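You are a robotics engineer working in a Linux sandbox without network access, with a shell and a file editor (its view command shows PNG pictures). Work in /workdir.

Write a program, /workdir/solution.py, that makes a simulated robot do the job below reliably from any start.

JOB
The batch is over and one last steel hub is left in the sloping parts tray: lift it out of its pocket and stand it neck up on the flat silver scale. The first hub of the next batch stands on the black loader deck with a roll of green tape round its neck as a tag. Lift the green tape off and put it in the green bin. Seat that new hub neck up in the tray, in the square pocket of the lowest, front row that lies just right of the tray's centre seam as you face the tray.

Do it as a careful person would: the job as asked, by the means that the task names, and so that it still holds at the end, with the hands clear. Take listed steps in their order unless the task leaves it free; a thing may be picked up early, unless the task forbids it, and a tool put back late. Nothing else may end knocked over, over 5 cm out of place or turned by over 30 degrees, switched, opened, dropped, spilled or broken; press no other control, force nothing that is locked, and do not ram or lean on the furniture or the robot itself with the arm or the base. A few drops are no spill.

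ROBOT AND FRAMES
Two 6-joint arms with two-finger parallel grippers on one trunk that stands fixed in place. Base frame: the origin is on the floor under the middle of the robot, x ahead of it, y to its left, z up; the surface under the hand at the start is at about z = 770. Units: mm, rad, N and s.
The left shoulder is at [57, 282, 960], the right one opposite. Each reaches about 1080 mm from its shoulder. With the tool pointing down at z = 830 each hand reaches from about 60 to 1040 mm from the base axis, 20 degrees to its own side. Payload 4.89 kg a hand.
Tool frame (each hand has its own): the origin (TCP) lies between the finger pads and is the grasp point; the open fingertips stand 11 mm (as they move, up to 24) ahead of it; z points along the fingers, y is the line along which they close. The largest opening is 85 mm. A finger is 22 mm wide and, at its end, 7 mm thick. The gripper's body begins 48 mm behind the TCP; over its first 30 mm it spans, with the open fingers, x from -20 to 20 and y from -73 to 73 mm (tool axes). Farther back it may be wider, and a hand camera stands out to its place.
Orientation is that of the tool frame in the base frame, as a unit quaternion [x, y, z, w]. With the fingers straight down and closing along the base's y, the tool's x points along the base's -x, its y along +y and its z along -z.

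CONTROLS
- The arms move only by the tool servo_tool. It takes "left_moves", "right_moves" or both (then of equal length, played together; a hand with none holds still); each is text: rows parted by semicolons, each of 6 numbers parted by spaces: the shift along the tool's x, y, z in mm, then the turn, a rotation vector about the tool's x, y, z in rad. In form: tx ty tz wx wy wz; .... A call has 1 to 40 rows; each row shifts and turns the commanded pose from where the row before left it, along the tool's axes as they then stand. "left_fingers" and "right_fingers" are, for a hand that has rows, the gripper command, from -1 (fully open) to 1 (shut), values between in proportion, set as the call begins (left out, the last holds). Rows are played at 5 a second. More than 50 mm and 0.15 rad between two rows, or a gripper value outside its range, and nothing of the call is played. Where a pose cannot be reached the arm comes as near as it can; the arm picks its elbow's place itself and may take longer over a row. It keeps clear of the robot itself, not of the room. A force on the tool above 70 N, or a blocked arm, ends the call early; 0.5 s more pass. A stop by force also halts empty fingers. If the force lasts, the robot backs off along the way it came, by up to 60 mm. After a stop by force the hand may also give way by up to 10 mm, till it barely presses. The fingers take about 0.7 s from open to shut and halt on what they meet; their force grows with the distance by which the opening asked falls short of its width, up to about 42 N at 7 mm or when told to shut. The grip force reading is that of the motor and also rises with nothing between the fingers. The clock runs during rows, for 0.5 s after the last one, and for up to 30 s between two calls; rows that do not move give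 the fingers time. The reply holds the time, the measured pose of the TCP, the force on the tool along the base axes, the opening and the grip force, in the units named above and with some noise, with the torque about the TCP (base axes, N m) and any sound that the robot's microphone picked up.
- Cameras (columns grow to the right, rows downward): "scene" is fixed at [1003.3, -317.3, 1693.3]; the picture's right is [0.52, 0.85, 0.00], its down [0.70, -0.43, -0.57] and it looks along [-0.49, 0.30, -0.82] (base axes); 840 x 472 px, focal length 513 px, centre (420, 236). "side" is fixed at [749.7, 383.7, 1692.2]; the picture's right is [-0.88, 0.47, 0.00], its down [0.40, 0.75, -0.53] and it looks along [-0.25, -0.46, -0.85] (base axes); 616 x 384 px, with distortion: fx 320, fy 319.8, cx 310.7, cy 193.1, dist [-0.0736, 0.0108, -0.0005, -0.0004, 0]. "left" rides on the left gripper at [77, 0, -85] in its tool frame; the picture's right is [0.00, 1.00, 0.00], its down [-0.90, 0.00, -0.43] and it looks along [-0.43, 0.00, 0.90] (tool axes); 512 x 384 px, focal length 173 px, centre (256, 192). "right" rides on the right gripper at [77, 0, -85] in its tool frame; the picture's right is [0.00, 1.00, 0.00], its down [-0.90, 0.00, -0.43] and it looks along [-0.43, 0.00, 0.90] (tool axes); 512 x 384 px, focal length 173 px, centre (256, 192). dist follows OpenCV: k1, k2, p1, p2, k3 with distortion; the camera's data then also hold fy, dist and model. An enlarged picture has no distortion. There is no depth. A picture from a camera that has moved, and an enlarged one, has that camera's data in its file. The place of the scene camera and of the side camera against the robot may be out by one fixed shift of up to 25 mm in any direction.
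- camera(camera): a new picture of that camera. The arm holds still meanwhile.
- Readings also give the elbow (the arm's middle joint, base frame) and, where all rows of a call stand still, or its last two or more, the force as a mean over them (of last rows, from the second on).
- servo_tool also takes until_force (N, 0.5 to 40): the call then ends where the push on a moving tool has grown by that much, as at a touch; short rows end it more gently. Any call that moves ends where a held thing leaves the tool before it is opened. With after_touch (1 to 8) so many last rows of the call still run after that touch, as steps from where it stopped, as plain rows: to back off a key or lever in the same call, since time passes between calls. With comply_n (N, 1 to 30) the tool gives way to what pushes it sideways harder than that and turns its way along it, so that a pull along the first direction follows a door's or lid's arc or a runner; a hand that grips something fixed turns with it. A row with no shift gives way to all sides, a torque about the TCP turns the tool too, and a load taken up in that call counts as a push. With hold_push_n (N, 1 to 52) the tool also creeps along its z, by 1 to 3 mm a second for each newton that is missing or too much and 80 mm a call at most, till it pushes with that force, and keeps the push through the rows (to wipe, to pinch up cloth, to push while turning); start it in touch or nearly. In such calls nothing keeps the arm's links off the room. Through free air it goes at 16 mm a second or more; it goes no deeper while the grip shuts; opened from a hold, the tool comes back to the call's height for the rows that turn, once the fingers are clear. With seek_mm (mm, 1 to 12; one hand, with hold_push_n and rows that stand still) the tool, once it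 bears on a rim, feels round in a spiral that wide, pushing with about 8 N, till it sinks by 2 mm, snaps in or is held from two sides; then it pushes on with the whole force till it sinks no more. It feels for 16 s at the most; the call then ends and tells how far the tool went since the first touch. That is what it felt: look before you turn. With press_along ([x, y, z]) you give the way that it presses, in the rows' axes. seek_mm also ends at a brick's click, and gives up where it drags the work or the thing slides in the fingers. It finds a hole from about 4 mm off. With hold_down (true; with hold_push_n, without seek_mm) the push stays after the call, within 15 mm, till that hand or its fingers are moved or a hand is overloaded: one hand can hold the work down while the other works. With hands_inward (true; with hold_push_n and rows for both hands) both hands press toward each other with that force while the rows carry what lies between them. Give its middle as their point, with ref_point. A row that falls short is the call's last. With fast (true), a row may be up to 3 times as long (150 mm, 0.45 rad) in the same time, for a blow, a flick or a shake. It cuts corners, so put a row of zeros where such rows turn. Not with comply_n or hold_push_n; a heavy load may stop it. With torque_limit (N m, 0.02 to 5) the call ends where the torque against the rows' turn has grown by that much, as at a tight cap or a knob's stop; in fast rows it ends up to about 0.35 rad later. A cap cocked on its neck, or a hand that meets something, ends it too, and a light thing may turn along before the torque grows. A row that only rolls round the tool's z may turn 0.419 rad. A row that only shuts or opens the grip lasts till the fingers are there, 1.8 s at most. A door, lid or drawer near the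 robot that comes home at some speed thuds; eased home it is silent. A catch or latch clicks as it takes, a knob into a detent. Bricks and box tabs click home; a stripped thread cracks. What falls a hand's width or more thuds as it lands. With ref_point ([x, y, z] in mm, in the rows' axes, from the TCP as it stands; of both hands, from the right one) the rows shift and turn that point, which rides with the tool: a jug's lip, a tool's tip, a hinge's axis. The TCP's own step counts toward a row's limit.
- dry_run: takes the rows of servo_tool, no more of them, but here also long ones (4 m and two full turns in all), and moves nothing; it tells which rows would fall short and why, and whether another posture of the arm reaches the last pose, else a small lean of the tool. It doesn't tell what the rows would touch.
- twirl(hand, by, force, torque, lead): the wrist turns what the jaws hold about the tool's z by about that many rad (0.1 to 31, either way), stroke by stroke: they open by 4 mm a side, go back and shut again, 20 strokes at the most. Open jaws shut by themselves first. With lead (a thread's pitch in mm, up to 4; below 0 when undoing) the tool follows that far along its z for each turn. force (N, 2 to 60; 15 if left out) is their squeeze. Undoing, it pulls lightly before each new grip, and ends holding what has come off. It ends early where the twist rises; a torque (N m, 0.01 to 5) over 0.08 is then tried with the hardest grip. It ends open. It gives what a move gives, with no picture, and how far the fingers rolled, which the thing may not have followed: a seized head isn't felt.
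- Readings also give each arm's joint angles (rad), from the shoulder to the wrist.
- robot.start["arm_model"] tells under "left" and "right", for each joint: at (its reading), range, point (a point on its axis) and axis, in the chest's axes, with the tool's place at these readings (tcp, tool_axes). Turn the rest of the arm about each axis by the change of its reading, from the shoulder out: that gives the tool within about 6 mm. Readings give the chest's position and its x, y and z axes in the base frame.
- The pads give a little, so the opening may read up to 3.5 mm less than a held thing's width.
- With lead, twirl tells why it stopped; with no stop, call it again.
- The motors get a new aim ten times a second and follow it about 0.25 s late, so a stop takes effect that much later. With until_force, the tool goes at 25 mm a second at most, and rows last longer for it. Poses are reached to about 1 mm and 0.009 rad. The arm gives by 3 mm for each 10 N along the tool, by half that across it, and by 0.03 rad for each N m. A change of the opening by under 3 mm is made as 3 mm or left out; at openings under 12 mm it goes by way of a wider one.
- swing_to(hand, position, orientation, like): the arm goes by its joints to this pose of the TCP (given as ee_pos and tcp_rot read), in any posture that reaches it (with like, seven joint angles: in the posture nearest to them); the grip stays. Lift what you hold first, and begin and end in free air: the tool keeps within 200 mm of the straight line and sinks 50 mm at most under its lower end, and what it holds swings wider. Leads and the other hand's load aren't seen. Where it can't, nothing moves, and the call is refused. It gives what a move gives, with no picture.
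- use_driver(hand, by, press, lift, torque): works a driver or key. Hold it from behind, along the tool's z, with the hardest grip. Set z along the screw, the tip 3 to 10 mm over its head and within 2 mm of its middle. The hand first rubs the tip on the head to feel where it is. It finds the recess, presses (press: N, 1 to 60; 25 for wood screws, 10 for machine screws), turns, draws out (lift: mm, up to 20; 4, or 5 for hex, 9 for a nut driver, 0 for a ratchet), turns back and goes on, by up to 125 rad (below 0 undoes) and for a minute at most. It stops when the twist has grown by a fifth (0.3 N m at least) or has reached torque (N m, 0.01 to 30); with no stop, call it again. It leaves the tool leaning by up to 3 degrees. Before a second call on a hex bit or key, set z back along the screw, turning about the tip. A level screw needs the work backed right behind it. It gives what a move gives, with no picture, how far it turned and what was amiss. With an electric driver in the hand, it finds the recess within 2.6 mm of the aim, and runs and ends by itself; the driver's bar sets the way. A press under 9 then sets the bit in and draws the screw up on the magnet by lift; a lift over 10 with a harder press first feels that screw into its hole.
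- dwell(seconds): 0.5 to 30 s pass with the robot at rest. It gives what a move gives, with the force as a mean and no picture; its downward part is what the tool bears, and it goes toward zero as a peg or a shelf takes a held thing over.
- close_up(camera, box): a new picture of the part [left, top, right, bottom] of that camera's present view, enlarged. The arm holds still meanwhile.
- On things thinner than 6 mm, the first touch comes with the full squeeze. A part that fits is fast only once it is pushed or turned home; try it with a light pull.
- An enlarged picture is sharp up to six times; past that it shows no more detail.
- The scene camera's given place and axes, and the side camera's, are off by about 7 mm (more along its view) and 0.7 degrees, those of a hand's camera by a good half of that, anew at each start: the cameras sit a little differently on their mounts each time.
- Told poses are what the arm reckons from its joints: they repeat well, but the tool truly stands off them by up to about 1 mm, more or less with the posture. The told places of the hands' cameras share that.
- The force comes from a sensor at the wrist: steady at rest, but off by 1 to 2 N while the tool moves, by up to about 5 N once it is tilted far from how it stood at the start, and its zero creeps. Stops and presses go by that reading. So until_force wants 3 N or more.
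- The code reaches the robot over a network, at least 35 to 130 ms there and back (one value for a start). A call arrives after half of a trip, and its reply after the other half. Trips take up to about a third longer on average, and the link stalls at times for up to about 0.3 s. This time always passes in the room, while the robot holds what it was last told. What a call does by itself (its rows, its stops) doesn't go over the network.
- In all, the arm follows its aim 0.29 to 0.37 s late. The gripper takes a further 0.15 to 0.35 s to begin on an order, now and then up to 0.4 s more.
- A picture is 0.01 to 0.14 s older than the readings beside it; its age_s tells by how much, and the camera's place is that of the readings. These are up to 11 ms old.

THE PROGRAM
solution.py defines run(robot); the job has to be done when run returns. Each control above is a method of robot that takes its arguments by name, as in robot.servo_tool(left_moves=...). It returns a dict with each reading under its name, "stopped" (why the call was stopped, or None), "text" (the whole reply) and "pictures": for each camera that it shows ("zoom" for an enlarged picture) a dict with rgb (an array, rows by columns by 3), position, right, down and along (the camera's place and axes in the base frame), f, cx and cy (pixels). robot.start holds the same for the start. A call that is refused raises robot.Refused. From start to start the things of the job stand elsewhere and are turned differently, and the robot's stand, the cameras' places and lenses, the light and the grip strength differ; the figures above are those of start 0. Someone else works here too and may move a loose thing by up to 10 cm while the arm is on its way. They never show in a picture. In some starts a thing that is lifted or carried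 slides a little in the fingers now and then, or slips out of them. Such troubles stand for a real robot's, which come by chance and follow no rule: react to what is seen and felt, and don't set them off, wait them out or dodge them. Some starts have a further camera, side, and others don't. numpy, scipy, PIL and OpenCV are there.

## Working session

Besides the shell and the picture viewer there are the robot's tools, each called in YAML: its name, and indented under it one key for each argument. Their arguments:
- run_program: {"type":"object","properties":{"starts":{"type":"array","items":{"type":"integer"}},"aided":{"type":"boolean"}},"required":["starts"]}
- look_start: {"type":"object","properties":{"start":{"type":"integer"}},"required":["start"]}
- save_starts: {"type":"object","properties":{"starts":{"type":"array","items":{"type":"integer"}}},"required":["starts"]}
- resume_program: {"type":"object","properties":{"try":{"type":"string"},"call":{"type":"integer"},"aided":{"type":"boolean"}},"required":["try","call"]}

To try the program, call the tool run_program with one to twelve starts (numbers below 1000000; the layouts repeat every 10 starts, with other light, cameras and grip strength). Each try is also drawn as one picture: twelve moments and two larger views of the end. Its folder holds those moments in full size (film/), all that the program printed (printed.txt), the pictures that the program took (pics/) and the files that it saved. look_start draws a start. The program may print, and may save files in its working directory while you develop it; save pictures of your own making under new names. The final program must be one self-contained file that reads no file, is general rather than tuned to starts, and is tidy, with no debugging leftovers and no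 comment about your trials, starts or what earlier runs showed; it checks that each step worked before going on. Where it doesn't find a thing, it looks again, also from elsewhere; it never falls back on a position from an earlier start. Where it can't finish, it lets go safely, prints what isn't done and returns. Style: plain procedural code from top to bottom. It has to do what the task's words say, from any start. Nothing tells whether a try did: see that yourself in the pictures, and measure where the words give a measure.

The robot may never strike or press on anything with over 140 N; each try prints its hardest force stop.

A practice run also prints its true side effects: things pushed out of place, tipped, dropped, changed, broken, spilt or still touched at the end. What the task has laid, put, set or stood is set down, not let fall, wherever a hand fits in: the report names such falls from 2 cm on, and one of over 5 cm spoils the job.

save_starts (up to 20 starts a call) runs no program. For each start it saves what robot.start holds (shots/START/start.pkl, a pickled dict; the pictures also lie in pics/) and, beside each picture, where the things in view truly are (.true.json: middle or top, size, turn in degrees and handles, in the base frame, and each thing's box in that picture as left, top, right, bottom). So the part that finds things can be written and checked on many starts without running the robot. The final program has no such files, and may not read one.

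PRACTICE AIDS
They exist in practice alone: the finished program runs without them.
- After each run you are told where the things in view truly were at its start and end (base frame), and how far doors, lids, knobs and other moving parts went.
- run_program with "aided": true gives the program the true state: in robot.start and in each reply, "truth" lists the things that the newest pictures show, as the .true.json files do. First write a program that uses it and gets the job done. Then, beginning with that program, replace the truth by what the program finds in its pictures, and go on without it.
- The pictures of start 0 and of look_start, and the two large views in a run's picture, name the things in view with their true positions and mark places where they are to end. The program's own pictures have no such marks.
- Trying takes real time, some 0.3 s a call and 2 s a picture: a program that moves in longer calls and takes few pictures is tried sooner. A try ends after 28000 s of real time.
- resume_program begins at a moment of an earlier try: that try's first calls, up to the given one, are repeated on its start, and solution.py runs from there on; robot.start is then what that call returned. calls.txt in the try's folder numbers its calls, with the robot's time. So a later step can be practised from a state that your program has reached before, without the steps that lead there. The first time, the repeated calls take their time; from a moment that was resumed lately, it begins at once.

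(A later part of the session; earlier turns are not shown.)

```bash
cd /workdir && sed -n 1130,1460p solution.py
```

```text
    thing, axes = cell["things"][name], way["axes"]
    shift = drift(cell, name, hand)
    cell["failed grasps"].append(way)
    if move(cell, hand, way["place"] + shift, axes, 5, until_force=8):
        short = (way["place"] - tool_pose(cell, hand)[0]) @ axes[:, 2]
        if short > 4:
            raise Mishap(f"the fingers met something on the way to the {name}")
        way["place"] = way["place"] - (short + 3) * axes[:, 2]
    shift = drift(cell, name, hand)
    move(cell, hand, way["place"] + shift, axes)
    fingers(cell, hand, way["opening"])
    tare = weight_on(cell, hand)
    fingers(cell, hand, 0)
    if abs(opening_of(cell, hand) - way["width"]) > 6:
        fingers(cell, hand, way["opening"])
        raise Mishap(f"the fingers did not close on the {name} as planned")
    place, axes = tool_pose(cell, hand)
    cell["load"] = {"name": name, "hand": hand, "width": way["width"], "opening": way["opening"],
                    "at": (thing["at"] + shift - place) @ axes, "axis": thing["axis"] @ axes}
    if name == "tape":
        lift = 58 * unit(UP + thing["axis"] * (angle(thing["axis"], UP) < 60))
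    elif angle(thing["axis"], UP) < 25:
        sunk = on_ground(cell, thing["at"], HUB_HALF)[2] - thing["at"][2]
        lift = (max(sunk, 0) + CARRY_GAP) * thing["axis"]
    else:
        # High enough for the hub to swing upright under the fingers.
        rise = skyline(cell, way["point"], 45, [name]) + 74 - way["point"][2]
        lift = rise * UP + 8 * thing["axis"] * [1, 1, 0]
    if move(cell, hand, place + lift, axes, 5, until_force=25):
        raise Mishap(f"the {name} is caught on something")
    fingers(cell, hand, 0)
    weight = weight_on(cell, hand) - tare
    if (weight > HUB_WEIGHT / 2) != (name != "tape"):
        raise Mishap(f"the hand does not bear the weight of the {name} alone")
    cell["failed grasps"].clear()
    check_load(cell)


def check_load(cell):
    """See how the held thing sits between the fingers now: it may have slid or swung."""
    load = cell["load"]
    shape, hand = SHAPES[load["name"]], load["hand"]
    note_load(cell, hand)
    thing, (place, axes) = cell["things"][load["name"]], tool_pose(cell, hand)
    view = picture(cell, hand, thing["at"], 75)
    closing, pivot = axes[:, 1], place + 10 * axes[:, 2]

    def fits(guess, swings, slides):
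        turns = [turn(closing, degrees) for degrees in swings]
        poses = [(pivot + swung @ (guess["at"] - pivot) - slide * UP, swung @ guess["axis"])
                 for swung, slide in product(turns, slides)]
        return [fit_round(shape, [view], at, axis, [np.r_[0, 0, 0, np.cross(axis, closing)]])
                for at, axis in poses]

    seen = best_of(fits(thing, [0], (0, 5)))
    for swings, slides in ((range(-15, 16, 5), range(0, 29, 4)), (range(-120, 121, 8), (0, 6, 12))):
        if seen["score"] < LEAST_SCORE + 0.15:
            seen = best_of([seen] + fits(thing, swings, slides))
            seen = best_of([seen] + fits(seen, range(-6, 7, 2), (-3, 0, 3)))
    if seen["score"] > LEAST_SCORE:
        load.update(at=(seen["at"] - place) @ axes, axis=seen["axis"] @ axes)
    note_load(cell, hand)


def load_points(load):
    return hull_points(SHAPES[load["name"]], load["at"], load["axis"])


def carry(cell, at, attitudes):
    """Carry the load's middle to the place, in the first attitude in reach.

    It goes low over the ground, so that a fall is short, and in legs with a look at it after each.
    """
    load = cell["load"]
    hand = load["hand"]

    def path_in(axes):
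        body = np.concatenate([load_points(load), hand_points(load["width"])[::7]])
        goal = (at - axes @ load["at"], axes)
        return route(cell, tool_pose(cell, hand), goal, body, CARRY_GAP - 3, 18, [load["name"]])

    for axes in attitudes:
        path = path_in(axes)
        if in_reach(cell, hand, path + [(path[-1][0] + 35 * axes[:, 2], axes)]):
            for _ in range(20):
                play(cell, hand, path[:6] if len(path) > 8 else path)
                check_load(cell)
                if len(path) <= 8:
                    return
                path = path_in(axes)
            break
    raise Mishap(f"the {hand} hand cannot carry the {load['name']} there")


def holding(cell, axis, rolls):
    """Attitudes of the tool that keep the load's axis in this direction."""
    plain = [tool_axes(-axis, roll) for roll in rolls]
    return [swing(axes @ cell["load"]["axis"], axis) @ axes for axes in plain]


def lower(cell, direction, distance, force=5):
    """Let the load down till it rests. Returns how far it went, or None if it met nothing."""
    hand = cell["load"]["hand"]
    place, axes = tool_pose(cell, hand)
    touched = move(cell, hand, place + distance * direction, axes, 3, until_force=force)
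    return float((tool_pose(cell, hand)[0] - place) @ direction) if touched else None


def release(cell):
    """Open the fingers and draw them back."""
    load, cell["load"] = cell["load"], None
    fingers(cell, load["hand"], load["opening"])
    place, axes = tool_pose(cell, load["hand"])
    move(cell, load["hand"], place - 60 * axes[:, 2], axes, 12)
    fingers(cell, load["hand"], 85)


def set_down(cell, floor):
    """Set the load down on what lies under it at this height, and let go."""
    place, axes = tool_pose(cell, cell["load"]["hand"])
    gap = (place + load_points(cell["load"]) @ axes.T)[:, 2].min() - floor
    went = lower(cell, -UP, gap + 14)
    if went is None:
        raise Mishap("there is nothing to set the load on")
    release(cell)


def free_spot(cell, near, hands):
    """The nearest place on the deck that these hands serve, with room all round it."""
    spots = square_grid(deck_middle(cell), 500, 10).reshape(-1, 3)
    ahead, aside, _ = (spots - cell["tray"]["at"]).T
    spots = spots[on_deck(cell, spots, 90) & (ahead < -TRAY_FRONT) & (np.abs(aside) < 300)
                  & serves(hands[0], spots, 80) & serves(hands[1], spots, 80)]
    for room in (85, 65, 50):
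        free = spots[skyline(cell, spots, room, [cell["load"]["name"]]) == cell["deck"]]
        if len(free):
            return on_ground(cell, free[np.linalg.norm((free - near)[:, :2], axis=1).argmin()])
    raise Mishap("there is no free place on the deck")


def put_aside(cell, next_hand):
    """Turn the load as near upright as the hand can, and set it on the deck for the next hand to take."""
    load = cell["load"]
    hand = load["hand"]
    for _ in range(3):
        place, axes = tool_pose(cell, hand)
        pivot, tilt = place + 10 * axes[:, 2], angle(axes @ load["axis"], UP)
        for degrees in np.arange(min(tilt, 90), 6, -8):
            turned = turn(np.cross(axes @ load["axis"], UP), degrees) @ axes
            goal = (pivot - 10 * turned[:, 2], turned)
            if (angle(turned[:, 2], -UP) < 50
                    and is_clear(cell, goal[0] - 10 * UP, turned, [load["width"]], 5, [load["name"]])
                    and in_reach(cell, hand, between((place, axes), goal, 5))):
                move(cell, hand, *goal, 2)
                check_load(cell)
                break
        else:
            break
    place, axes = tool_pose(cell, hand)
    spot = free_spot(cell, place + axes @ load["at"], (hand, next_hand))
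    hang = ((load["at"] - load_points(load)) @ axes[2]).max()
    carry(cell, spot + (hang + CARRY_GAP) * UP, [turn(UP, yaw) @ axes for yaw in (0, 30, -30, 60, -60)])
    set_down(cell, spot[2])


def let_go(cell):
    """After a mishap: set down what is held, open the hands and lift them clear."""
    try:
        if cell["load"]:
            lower(cell, -UP, 160)
            release(cell)
    except (Mishap, cell["robot"].Refused):
        cell["load"] = None
    for hand in PARKED:
        place, axes = tool_pose(cell, hand)
        if place[2] < PARKED[hand][2] - 150 or opening_of(cell, hand) < 80:
            cell["now"] = cell["robot"].servo_tool(**{hand + "_moves": as_rows((place, axes), [
                (place - 12 * k * axes[:, 2], axes) for k in range(1, 7)])})
            fingers(cell, hand, 85)
    cell["now"] = cell["robot"].dwell(seconds=3)


# ---------------------------------------------------------------- the job

def hover_over(cell, name, height, attitudes):
    """Carry the load to a height over the scale's pan or the bin's middle, and follow it if it has moved."""
    load, things, rise = cell["load"], cell["things"], 0
    for _ in range(6):
        box = things[name]
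        carry(cell, box["goal"] + (height + rise) * UP, attitudes(box))
        view = picture(cell, load["hand"])
        hide(view, hull_points(SHAPES[load["name"]], things[load["name"]]["at"], things[load["name"]]["axis"]))
        seen = find_box(SHAPES[name], view, box["at"], 160)
        if seen is None:
            rise += 60
            if rise > 130:
                break
            continue
        things[name] = seen
        turned = abs((seen["yaw"] - box["yaw"] + 90) % 180 - 90)
        if not rise and np.linalg.norm(seen["goal"] - box["goal"]) < 9 and turned < 10:
            return
        rise = 0
    raise Mishap(f"the {name} is not where it was")


def put_on_scale(cell):
    things, height, rolls = cell["things"], HUB_HALF + CARRY_GAP, (90, 0, -90)
    hover_over(cell, "scale", height, lambda scale: holding(cell, UP, rolls))
    if angle(things["old hub"]["axis"], UP) > 5:
        carry(cell, things["scale"]["goal"] + height * UP, holding(cell, UP, rolls))
    set_down(cell, things["scale"]["at"][2])


def put_in_bin(cell):
    """The hand is wider than the bin's short side, so the fingers line up with its long side."""
    def lengthwise(box):
        return [tool_axes(-UP, roll) for roll in sorted((box["yaw"] - 90, box["yaw"] + 90), key=abs)]

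    load = cell["load"]
    hang = (load_points(load) - load["at"])[:, 2].max()
    hover_over(cell, "bin", hang + CARRY_GAP, lengthwise)
    place, axes = tool_pose(cell, load["hand"])
    if move(cell, load["hand"], place - (BIN["height"] - 10) * UP, axes, 5, until_force=8):
        raise Mishap("the hand met something on its way into the bin")
    set_down(cell, cell["deck"] + 3)


def seat_of_pocket(cell):
    """The middle and the axis of a hub that is seated in the target pocket."""
    normal = cell["tray"]["R"][:, 2]
    return pocket_floor(cell["tray"], *TARGET_POCKET) + HUB_HALF * normal, normal


def put_in_pocket(cell):
    load, (seat, normal) = cell["load"], seat_of_pocket(cell)
    hand, rolls = load["hand"], (90, -90, 60, 30, 0)
    carry(cell, seat + (POCKET_DEPTH + CARRY_GAP) * normal, holding(cell, normal, rolls))
    for nudge in ([0, 0, 0], [1.5, 0, 0], [-1.5, 0, 0], [0, 1.5, 0], [0, -1.5, 0]):
        axes = tool_pose(cell, hand)[1]
        axes = swing(axes @ load["axis"], normal) @ axes
        above = seat + cell["tray"]["R"] @ nudge + (POCKET_DEPTH + 6) * normal - axes @ load["at"]
        move(cell, hand, above + 6 * normal, axes, 5)
        move(cell, hand, above, axes, 5)
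        went = lower(cell, -normal, POCKET_DEPTH + 14, 8)
        if went is not None and went > POCKET_DEPTH + 2:
            release(cell)
            return
        move(cell, hand, above + 10 * normal, axes, 5)
        check_load(cell)
    put_aside(cell, hand)
    raise Mishap("the new hub would not go into its pocket")


def is_on_scale(cell, hub):
    off = hub["at"] - cell["things"]["scale"]["goal"] - HUB_HALF * UP
    return angle(hub["axis"], UP) < 6 and np.linalg.norm(off[:2]) < 35 and abs(off[2]) < 7


def is_in_bin(cell, tape):
    box = cell["things"]["bin"]
    off = (tape["at"] - box["at"]) @ box["R"]
    return bool((np.abs(off[:2]) < BIN["size"] / 2 - 10).all()) and off[2] < -35


def is_seated(cell, hub):
    seat, normal = seat_of_pocket(cell)
    off = (hub["at"] - seat) @ cell["tray"]["R"]
    return angle(hub["axis"], normal) < 3.5 and np.linalg.norm(off[:2]) < 6 and abs(off[2]) < 3


def bring(cell, name, destination, put, is_in_place, may_stay=False):
    """Take the thing to its place and see that it is there, starting over after any mishap.

    A thing that has only fallen into its place is taken up and set down properly, if a hand can get at it.
    """
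    trouble = None
    for _ in range(ATTEMPTS):
        try:
            if destination:
                locate_box(cell, destination)
            hand = hand_for(cell["things"][destination]["at"] if destination else seat_of_pocket(cell)[0])
            thing = locate(cell, name, hand)
            if may_stay and is_in_place(cell, thing):
                return
            may_stay = is_in_place(cell, thing)
            pick_up(cell, name, hand)
            load = cell["load"]
            fit_to_place = name == "tape" or (angle(load["axis"], -UP) < 12 and load["at"][2] < 43)
            if load["hand"] == hand and fit_to_place:
                put(cell)
                may_stay = True
            else:
                put_aside(cell, hand)
        except (Mishap, cell["robot"].Refused) as mishap:
            trouble = mishap
            print(f"Starting over with the {name}: {mishap}")
            let_go(cell)
    raise Mishap(trouble or f"the {name} would not stay in its place")


def run(robot):
    cell = {"robot": robot, "now": robot.start, "things": {}, "plugs": [], "mounts": {}, "load": None,
            "failed grasps": []}
    cell["cameras"] = {hand: hand_camera(cell, hand) for hand in PARKED}
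    steps = [("stand the old hub on the scale", "old hub", "scale", put_on_scale, is_on_scale),
             ("put the tape in the bin", "tape", "bin", put_in_bin, is_in_bin),
             ("seat the new hub in its pocket", "new hub", None, put_in_pocket, is_seated)]
    left_to_do = [step[0] for step in steps]
    try:
        survey(cell)
        for words, *step in steps:
            bring(cell, *step)
            left_to_do.remove(words)
        left_to_do = [steps[0][0]]
        bring(cell, *steps[0][1:], may_stay=True)
        left_to_do = []
        for hand in PARKED:
            park(cell, hand)
    except Exception as mishap:
        print(f"Stopped: {mishap}")
        let_go(cell)
    print("Not done: " + "; ".join(left_to_do) if left_to_do else "The job is done.")
```

run_program:
  starts: [100,101,102,103,104,105,106,107,108,109,110,111]

```text
start 100: the program ran to its end; ended at 246 s after 170 calls; force stops 0; side effects: none; picture: runs/024_start100/film.png
truly, at the start (base frame, mm): steel hub middle [777.0, 266.0, 866.0], turned -180.0 degrees; parts scale pan top [478.0, 180.0, 788.0], turned -90.0 degrees; insulating tape middle [510.0, -30.0, 816.0], turned -90.0 degrees; green parts bin middle [572.0, -376.0, 810.0], turned -178.0 degrees; steel hub middle [510.0, -30.0, 806.0], turned -90.0 degrees; middle front tray pocket top [789.0, 54.0, 832.0], turned -46.0 degrees; parts scale middle [460.0, 180.0, 779.0], turned -90.0 degrees; red bore plug middle [430.0, 360.0, 787.0], turned -90.0 degrees; parts scale tare button middle [374.0, 125.0, 789.0], slid to -0.0 (shut 0.0, open 2.0)
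truly, at the end (base frame, mm): steel hub middle [479.0, 181.0, 824.0], turned -180.0 degrees; parts scale pan top [478.0, 180.0, 788.0], turned -90.0 degrees; insulating tape middle [575.0, -375.0, 783.0], turned -87.0 degrees; green parts bin middle [572.0, -376.0, 810.0], turned -178.0 degrees; steel hub middle [776.0, 54.0, 866.0], turned -101.0 degrees; middle front tray pocket top [789.0, 54.0, 832.0], turned -46.0 degrees; red bore plug middle [430.0, 360.0, 787.0], turned -90.0 degrees; parts scale middle [460.0, 180.0, 779.0], turned -90.0 degrees; parts scale tare button middle [374.0, 125.0, 789.0], slid to -0.0 (shut 0.0, open 2.0)
truly, parts that move: parts scale tare button slides from 0 (shut) to 2 (open) mm: -0 at the start, -0 to -0 on the way, -0 at the end
The job is done.

start 101: the program ran to its end; ended at 238 s after 170 calls; force stops 0; side effects: none; picture: runs/024_start101/film.png
truly, at the start (base frame, mm): steel hub middle [777.0, 266.0, 866.0], turned -180.0 degrees; parts scale pan top [478.0, 180.0, 788.0], turned -90.0 degrees; insulating tape middle [510.0, -30.0, 816.0], turned -90.0 degrees; green parts bin middle [422.0, -373.0, 810.0], turned -90.0 degrees; steel hub middle [510.0, -30.0, 806.0], turned -90.0 degrees; middle front tray pocket top [789.0, 54.0, 832.0], turned -46.0 degrees; parts scale middle [460.0, 180.0, 779.0], turned -90.0 degrees; red bore plug middle [430.0, 360.0, 787.0], turned -90.0 degrees; parts scale tare button middle [374.0, 125.0, 789.0], slid to -0.0 (shut 0.0, open 2.0)
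truly, at the end (base frame, mm): steel hub middle [479.0, 183.0, 824.0], turned -180.0 degrees; parts scale pan top [478.0, 180.0, 788.0], turned -90.0 degrees; insulating tape middle [425.0, -372.0, 783.0], turned -180.0 degrees; green parts bin middle [422.0, -373.0, 810.0], turned -90.0 degrees; steel hub middle [780.0, 53.0, 867.0], turned -90.0 degrees; middle front tray pocket top [789.0, 54.0, 832.0], turned -46.0 degrees; red bore plug middle [430.0, 360.0, 787.0], turned -90.0 degrees; parts scale middle [460.0, 180.0, 779.0], turned -90.0 degrees; parts scale tare button middle [374.0, 125.0, 789.0], slid to -0.0 (shut 0.0, open 2.0)
truly, parts that move: parts scale tare button slides from 0 (shut) to 2 (open) mm: -0 at the start, -0 to -0 on the way, -0 at the end
The job is done.

start 102: the program ran to its end; ended at 246 s after 176 calls; force stops 0; side effects: none; picture: runs/024_start102/film.png
truly, at the start (base frame, mm): steel hub middle [777.0, 266.0, 866.0], turned 180.0 degrees; parts scale pan top [478.0, 180.0, 788.0], turned -90.0 degrees; insulating tape middle [510.0, -30.0, 816.0], turned -90.0 degrees; green parts bin middle [549.0, -437.0, 810.0], turned 179.0 degrees; steel hub middle [510.0, -30.0, 806.0], turned -90.0 degrees; middle front tray pocket top [789.0, 54.0, 832.0], turned -46.0 degrees; parts scale middle [460.0, 180.0, 779.0], turned -90.0 degrees; red bore plug middle [430.0, 360.0, 787.0], turned -90.0 degrees; parts scale tare button middle [374.0, 125.0, 789.0], slid to -0.0 (shut 0.0, open 2.0)
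truly, at the end (base frame, mm): steel hub middle [479.0, 177.0, 824.0], turned -180.0 degrees; parts scale pan top [478.0, 180.0, 788.0], turned -90.0 degrees; insulating tape middle [550.0, -435.0, 783.0], turned -90.0 degrees; green parts bin middle [549.0, -437.0, 810.0], turned 179.0 degrees; steel hub middle [779.0, 54.0, 867.0], turned -90.0 degrees; middle front tray pocket top [789.0, 54.0, 832.0], turned -46.0 degrees; red bore plug middle [430.0, 360.0, 787.0], turned -90.0 degrees; parts scale middle [460.0, 180.0, 779.0], turned -90.0 degrees; parts scale tare button middle [374.0, 125.0, 789.0], slid to -0.0 (shut 0.0, open 2.0)
truly, parts that move: parts scale tare button slides from 0 (shut) to 2 (open) mm: -0 at the start, -0 to -0 on the way, -0 at the end
The job is done.

start 103: the program ran to its end; ended at 235 s after 170 calls; force stops 0; side effects: none; picture: runs/024_start103/film.png
truly, at the start (base frame, mm): steel hub middle [827.0, 266.0, 866.0], turned 180.0 degrees; parts scale pan top [528.0, 180.0, 788.0], turned -90.0 degrees; insulating tape middle [560.0, -30.0, 816.0], turned -90.0 degrees; green parts bin middle [504.0, -290.0, 810.0], turned 62.0 degrees; steel hub middle [560.0, -30.0, 806.0], turned -90.0 degrees; middle front tray pocket top [839.0, 54.0, 832.0], turned -46.0 degrees; parts scale middle [510.0, 180.0, 779.0], turned -90.0 degrees; red bore plug middle [480.0, 360.0, 787.0], turned -90.0 degrees; parts scale tare button middle [424.0, 125.0, 789.0], slid to -0.0 (shut 0.0, open 2.0)
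truly, at the end (base frame, mm): steel hub middle [530.0, 178.0, 824.0], turned 179.0 degrees; parts scale pan top [528.0, 180.0, 788.0], turned -90.0 degrees; insulating tape middle [508.0, -292.0, 783.0], turned -32.0 degrees; green parts bin middle [504.0, -290.0, 810.0], turned 62.0 degrees; steel hub middle [829.0, 53.0, 867.0], turned -89.0 degrees; middle front tray pocket top [839.0, 54.0, 832.0], turned -46.0 degrees; red bore plug middle [480.0, 360.0, 787.0], turned -90.0 degrees; parts scale middle [510.0, 180.0, 779.0], turned -90.0 degrees; parts scale tare button middle [424.0, 125.0, 789.0], slid to -0.0 (shut 0.0, open 2.0)
truly, parts that move: parts scale tare button slides from 0 (shut) to 2 (open) mm: -0 at the start, -0 to -0 on the way, -0 at the end
The job is done.

start 104: the program ran to its end; ended at 226 s after 172 calls; force stops 0; side effects: none; picture: runs/024_start104/film.png
truly, at the start (base frame, mm): steel hub middle [827.0, 266.0, 866.0], turned 180.0 degrees; parts scale pan top [528.0, 180.0, 788.0], turned -90.0 degrees; insulating tape middle [560.0, -30.0, 816.0], turned -90.0 degrees; green parts bin middle [467.0, -381.0, 810.0], turned 81.0 degrees; steel hub middle [560.0, -30.0, 806.0], turned -90.0 degrees; middle front tray pocket top [839.0, 54.0, 832.0], turned -46.0 degrees; red bore plug middle [480.0, 360.0, 787.0], turned -90.0 degrees; parts scale middle [510.0, 180.0, 779.0], turned -90.0 degrees; parts scale tare button middle [424.0, 125.0, 789.0], slid to -0.0 (shut 0.0, open 2.0)
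truly, at the end (base frame, mm): steel hub middle [529.0, 181.0, 824.0], turned -180.0 degrees; parts scale pan top [528.0, 180.0, 788.0], turned -90.0 degrees; insulating tape middle [467.0, -382.0, 783.0], turned -9.0 degrees; green parts bin middle [467.0, -381.0, 810.0], turned 81.0 degrees; steel hub middle [830.0, 54.0, 867.0], turned -90.0 degrees; middle front tray pocket top [839.0, 54.0, 832.0], turned -46.0 degrees; red bore plug middle [480.0, 360.0, 787.0], turned -90.0 degrees; parts scale middle [510.0, 180.0, 779.0], turned -90.0 degrees; parts scale tare button middle [424.0, 125.0, 789.0], slid to -0.0 (shut 0.0, open 2.0)
truly, parts that move: parts scale tare button slides from 0 (shut) to 2 (open) mm: -0 at the start, -0 to -0 on the way, -0 at the end
The job is done.

start 105: the program ran to its end; ended at 225 s after 168 calls; force stops 0; side effects: none; picture: runs/024_start105/film.png
truly, at the start (base frame, mm): steel hub middle [827.0, 266.0, 866.0], turned 180.0 degrees; parts scale pan top [528.0, 180.0, 788.0], turned -90.0 degrees; insulating tape middle [560.0, -30.0, 816.0], turned -90.0 degrees; green parts bin middle [572.0, -261.0, 810.0], turned 64.0 degrees; steel hub middle [560.0, -30.0, 806.0], turned -90.0 degrees; middle front tray pocket top [839.0, 54.0, 832.0], turned -46.0 degrees; red bore plug middle [480.0, 360.0, 787.0], turned -90.0 degrees; parts scale middle [510.0, 180.0, 779.0], turned -90.0 degrees; parts scale tare button middle [424.0, 125.0, 789.0], slid to -0.0 (shut 0.0, open 2.0)
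truly, at the end (base frame, mm): steel hub middle [527.0, 181.0, 824.0], turned 180.0 degrees; parts scale pan top [528.0, 180.0, 788.0], turned -90.0 degrees; insulating tape middle [573.0, -262.0, 783.0], turned -27.0 degrees; green parts bin middle [572.0, -261.0, 810.0], turned 64.0 degrees; steel hub middle [830.0, 53.0, 867.0], turned -90.0 degrees; middle front tray pocket top [839.0, 54.0, 832.0], turned -46.0 degrees; red bore plug middle [480.0, 360.0, 787.0], turned -90.0 degrees; parts scale middle [510.0, 180.0, 779.0], turned -90.0 degrees; parts scale tare button middle [424.0, 125.0, 789.0], slid to -0.0 (shut 0.0, open 2.0)
truly, parts that move: parts scale tare button slides from 0 (shut) to 2 (open) mm: -0 at the start, -0 to -0 on the way, -0 at the end
The job is done.

start 106: the program ran to its end; ended at 234 s after 170 calls; force stops 0; side effects: none; picture: runs/024_start106/film.png
truly, at the start (base frame, mm): steel hub middle [827.0, 266.0, 866.0], turned 180.0 degrees; parts scale pan top [528.0, 180.0, 788.0], turned -90.0 degrees; insulating tape middle [560.0, -30.0, 816.0], turned -90.0 degrees; green parts bin middle [638.0, -375.0, 810.0], turned -22.0 degrees; steel hub middle [560.0, -30.0, 806.0], turned -90.0 degrees; middle front tray pocket top [839.0, 54.0, 832.0], turned -46.0 degrees; red bore plug middle [480.0, 360.0, 787.0], turned -90.0 degrees
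truly, at the end (base frame, mm): steel hub middle [529.0, 180.0, 824.0], turned -179.0 degrees; parts scale pan top [528.0, 180.0, 788.0], turned -90.0 degrees; insulating tape middle [640.0, -378.0, 783.0], turned -112.0 degrees; green parts bin middle [638.0, -375.0, 810.0], turned -22.0 degrees; steel hub middle [830.0, 55.0, 867.0], turned -90.0 degrees; middle front tray pocket top [839.0, 54.0, 832.0], turned -46.0 degrees; red bore plug middle [480.0, 360.0, 787.0], turned -90.0 degrees; parts scale middle [510.0, 180.0, 779.0], turned -90.0 degrees; parts scale tare button middle [424.0, 125.0, 789.0], slid to -0.0 (shut 0.0, open 2.0)
truly, parts that move: parts scale tare button slides from 0 (shut) to 2 (open) mm: -0 at the start, -0 to -0 on the way, -0 at the end
The job is done.

start 107: the program ran to its end; ended at 234 s after 169 calls; force stops 0; side effects: none; picture: runs/024_start107/film.png
truly, at the start (base frame, mm): steel hub middle [877.0, 266.0, 866.0], turned -180.0 degrees; parts scale pan top [578.0, 180.0, 788.0], turned -90.0 degrees; insulating tape middle [610.0, -30.0, 816.0], turned -90.0 degrees; green parts bin middle [686.0, -244.0, 810.0], turned 105.0 degrees; steel hub middle [610.0, -30.0, 806.0], turned -90.0 degrees; middle front tray pocket top [889.0, 54.0, 832.0], turned -46.0 degrees; red bore plug middle [530.0, 360.0, 787.0], turned -90.0 degrees; parts scale middle [560.0, 180.0, 779.0], turned -90.0 degrees; parts scale tare button middle [474.0, 125.0, 789.0], slid to -0.0 (shut 0.0, open 2.0)
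truly, at the end (base frame, mm): steel hub middle [576.0, 177.0, 824.0], turned -180.0 degrees; parts scale pan top [578.0, 180.0, 788.0], turned -90.0 degrees; insulating tape middle [685.0, -244.0, 783.0], turned -165.0 degrees; green parts bin middle [686.0, -244.0, 810.0], turned 105.0 degrees; steel hub middle [880.0, 55.0, 867.0], turned -90.0 degrees; middle front tray pocket top [889.0, 54.0, 832.0], turned -46.0 degrees; red bore plug middle [530.0, 360.0, 787.0], turned -90.0 degrees; parts scale middle [560.0, 180.0, 779.0], turned -90.0 degrees; parts scale tare button middle [474.0, 125.0, 789.0], slid to -0.0 (shut 0.0, open 2.0)
truly, parts that move: parts scale tare button slides from 0 (shut) to 2 (open) mm: -0 at the start, -0 to -0 on the way, -0 at the end
The job is done.

start 108: the program ran to its end; ended at 225 s after 169 calls; force stops 0; side effects: none; picture: runs/024_start108/film.png
truly, at the start (base frame, mm): steel hub middle [877.0, 266.0, 866.0], turned 180.0 degrees; parts scale pan top [578.0, 180.0, 788.0], turned -90.0 degrees; insulating tape middle [610.0, -30.0, 816.0], turned -90.0 degrees; green parts bin middle [509.0, -242.0, 810.0], turned -98.0 degrees; steel hub middle [610.0, -30.0, 806.0], turned -90.0 degrees; middle front tray pocket top [889.0, 54.0, 832.0], turned -46.0 degrees; red bore plug middle [530.0, 360.0, 787.0], turned -90.0 degrees; parts scale middle [560.0, 180.0, 779.0], turned -90.0 degrees; parts scale tare button middle [474.0, 125.0, 789.0], slid to -0.0 (shut 0.0, open 2.0)
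truly, at the end (base frame, mm): steel hub middle [580.0, 181.0, 824.0], turned 180.0 degrees; parts scale pan top [578.0, 180.0, 788.0], turned -90.0 degrees; insulating tape middle [509.0, -242.0, 783.0], turned -9.0 degrees; green parts bin middle [509.0, -242.0, 810.0], turned -98.0 degrees; steel hub middle [880.0, 54.0, 867.0], turned -90.0 degrees; middle front tray pocket top [889.0, 54.0, 832.0], turned -46.0 degrees; red bore plug middle [530.0, 360.0, 787.0], turned -90.0 degrees; parts scale middle [560.0, 180.0, 779.0], turned -90.0 degrees; parts scale tare button middle [474.0, 125.0, 789.0], slid to -0.0 (shut 0.0, open 2.0)
truly, parts that move: parts scale tare button slides from 0 (shut) to 2 (open) mm: -0 at the start, -0 to -0 on the way, -0 at the end
The job is done.

start 109: the program ran to its end; ended at 244 s after 168 calls; force stops 0; side effects: none; picture: runs/024_start109/film.png
truly, at the start (base frame, mm): steel hub middle [827.0, 316.0, 866.0], turned -180.0 degrees; parts scale pan top [528.0, 230.0, 788.0], turned -90.0 degrees; insulating tape middle [560.0, 20.0, 816.0], turned -90.0 degrees; green parts bin middle [491.0, -162.0, 810.0], turned -44.0 degrees; steel hub middle [560.0, 20.0, 806.0], turned -90.0 degrees; middle front tray pocket top [839.0, 104.0, 832.0], turned -46.0 degrees; red bore plug middle [480.0, 410.0, 787.0], turned -90.0 degrees; parts scale middle [510.0, 230.0, 779.0], turned -90.0 degrees; parts scale tare button middle [424.0, 175.0, 789.0], slid to -0.0 (shut 0.0, open 2.0)
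truly, at the end (base frame, mm): steel hub middle [529.0, 231.0, 824.0], turned -180.0 degrees; parts scale pan top [528.0, 230.0, 788.0], turned -90.0 degrees; insulating tape middle [492.0, -162.0, 783.0], turned -135.0 degrees; green parts bin middle [491.0, -162.0, 810.0], turned -44.0 degrees; steel hub middle [830.0, 104.0, 867.0], turned -90.0 degrees; middle front tray pocket top [839.0, 104.0, 832.0], turned -46.0 degrees; red bore plug middle [480.0, 410.0, 787.0], turned -90.0 degrees; parts scale middle [510.0, 230.0, 779.0], turned -90.0 degrees; parts scale tare button middle [424.0, 175.0, 789.0], slid to -0.0 (shut 0.0, open 2.0)
truly, parts that move: parts scale tare button slides from 0 (shut) to 2 (open) mm: -0 at the start, -0 to -0 on the way, -0 at the end
The job is done.

start 110: the program ran to its end; ended at 252 s after 172 calls; force stops 0; side effects: none; picture: runs/024_start110/film.png
truly, at the start (base frame, mm): steel hub middle [777.0, 266.0, 866.0], turned 180.0 degrees; parts scale pan top [478.0, 180.0, 788.0], turned -90.0 degrees; insulating tape middle [510.0, -30.0, 816.0], turned -90.0 degrees; green parts bin middle [572.0, -376.0, 810.0], turned -178.0 degrees; steel hub middle [510.0, -30.0, 806.0], turned -90.0 degrees; middle front tray pocket top [789.0, 54.0, 832.0], turned -46.0 degrees; red bore plug middle [430.0, 360.0, 787.0], turned -90.0 degrees
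truly, at the end (base frame, mm): steel hub middle [480.0, 181.0, 824.0], turned -180.0 degrees; parts scale pan top [478.0, 180.0, 788.0], turned -90.0 degrees; insulating tape middle [574.0, -375.0, 783.0], turned -87.0 degrees; green parts bin middle [572.0, -376.0, 810.0], turned -178.0 degrees; steel hub middle [781.0, 55.0, 867.0], turned -90.0 degrees; middle front tray pocket top [789.0, 54.0, 832.0], turned -46.0 degrees; red bore plug middle [430.0, 360.0, 787.0], turned -90.0 degrees; parts scale middle [460.0, 180.0, 779.0], turned -90.0 degrees; parts scale tare button middle [374.0, 125.0, 789.0], slid to -0.0 (shut 0.0, open 2.0)
truly, parts that move: parts scale tare button slides from 0 (shut) to 2 (open) mm: -0 at the start, -0 to -0 on the way, -0 at the end
The job is done.

start 111: the program ran to its end; ended at 235 s after 174 calls; force stops 0; side effects: none; picture: runs/024_start111/film.png
truly, at the start (base frame, mm): steel hub middle [777.0, 266.0, 866.0], turned 180.0 degrees; parts scale pan top [478.0, 180.0, 788.0], turned -90.0 degrees; insulating tape middle [510.0, -30.0, 816.0], turned -90.0 degrees; green parts bin middle [422.0, -373.0, 810.0], turned -90.0 degrees; steel hub middle [510.0, -30.0, 806.0], turned -90.0 degrees; middle front tray pocket top [789.0, 54.0, 832.0], turned -46.0 degrees; parts scale middle [460.0, 180.0, 779.0], turned -90.0 degrees; red bore plug middle [430.0, 360.0, 787.0], turned -90.0 degrees; parts scale tare button middle [374.0, 125.0, 789.0], slid to -0.0 (shut 0.0, open 2.0)
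truly, at the end (base frame, mm): steel hub middle [480.0, 177.0, 824.0], turned 180.0 degrees; parts scale pan top [478.0, 180.0, 788.0], turned -90.0 degrees; insulating tape middle [421.0, -372.0, 783.0], turned -173.0 degrees; green parts bin middle [422.0, -373.0, 810.0], turned -90.0 degrees; steel hub middle [780.0, 53.0, 867.0], turned -90.0 degrees; middle front tray pocket top [789.0, 54.0, 832.0], turned -46.0 degrees; red bore plug middle [430.0, 360.0, 787.0], turned -90.0 degrees; parts scale middle [460.0, 180.0, 779.0], turned -90.0 degrees; parts scale tare button middle [374.0, 125.0, 789.0], slid to -0.0 (shut 0.0, open 2.0)
truly, parts that move: parts scale tare button slides from 0 (shut) to 2 (open) mm: -0 at the start, -0 to -0 on the way, -0 at the end
The job is done.
```

View /workdir/runs/024_start100/film.png

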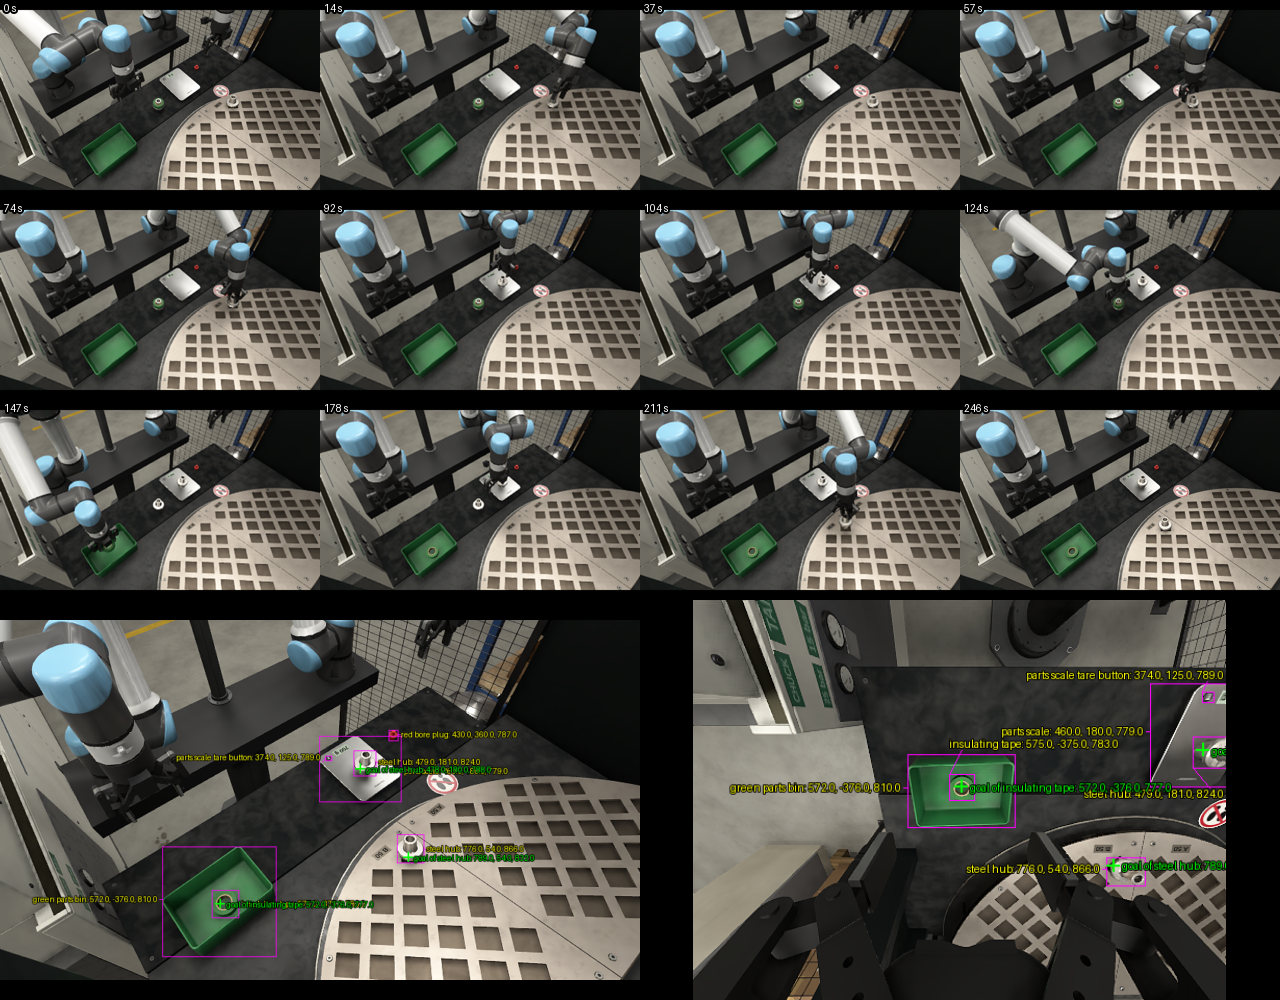

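```bash
cd /workdir && for d in runs/024_start1*; do echo "$d: $(cat $d/printed.txt | tr '\n' '|')"; done; ls runs/024_start100 runs/024_start100/film; cp solution.py final_024.py
```

```text
runs/024_start100: The job is done.|
runs/024_start101: The job is done.|
runs/024_start102: The job is done.|
runs/024_start103: The job is done.|
runs/024_start104: The job is done.|
runs/024_start105: The job is done.|
runs/024_start106: The job is done.|
runs/024_start107: The job is done.|
runs/024_start108: The job is done.|
runs/024_start109: The job is done.|
runs/024_start110: The job is done.|
runs/024_start111: The job is done.|
runs/024_start100:
calls.txt
film
film.png
pics
printed.txt
solution.py

runs/024_start100/film:
00_0s.png
01_14s.png
02_37s.png
03_57s.png
04_74s.png
05_92s.png
06_104s.png
07_124s.png
08_147s.png
09_178s.png
10_211s.png
11_246s.png
```

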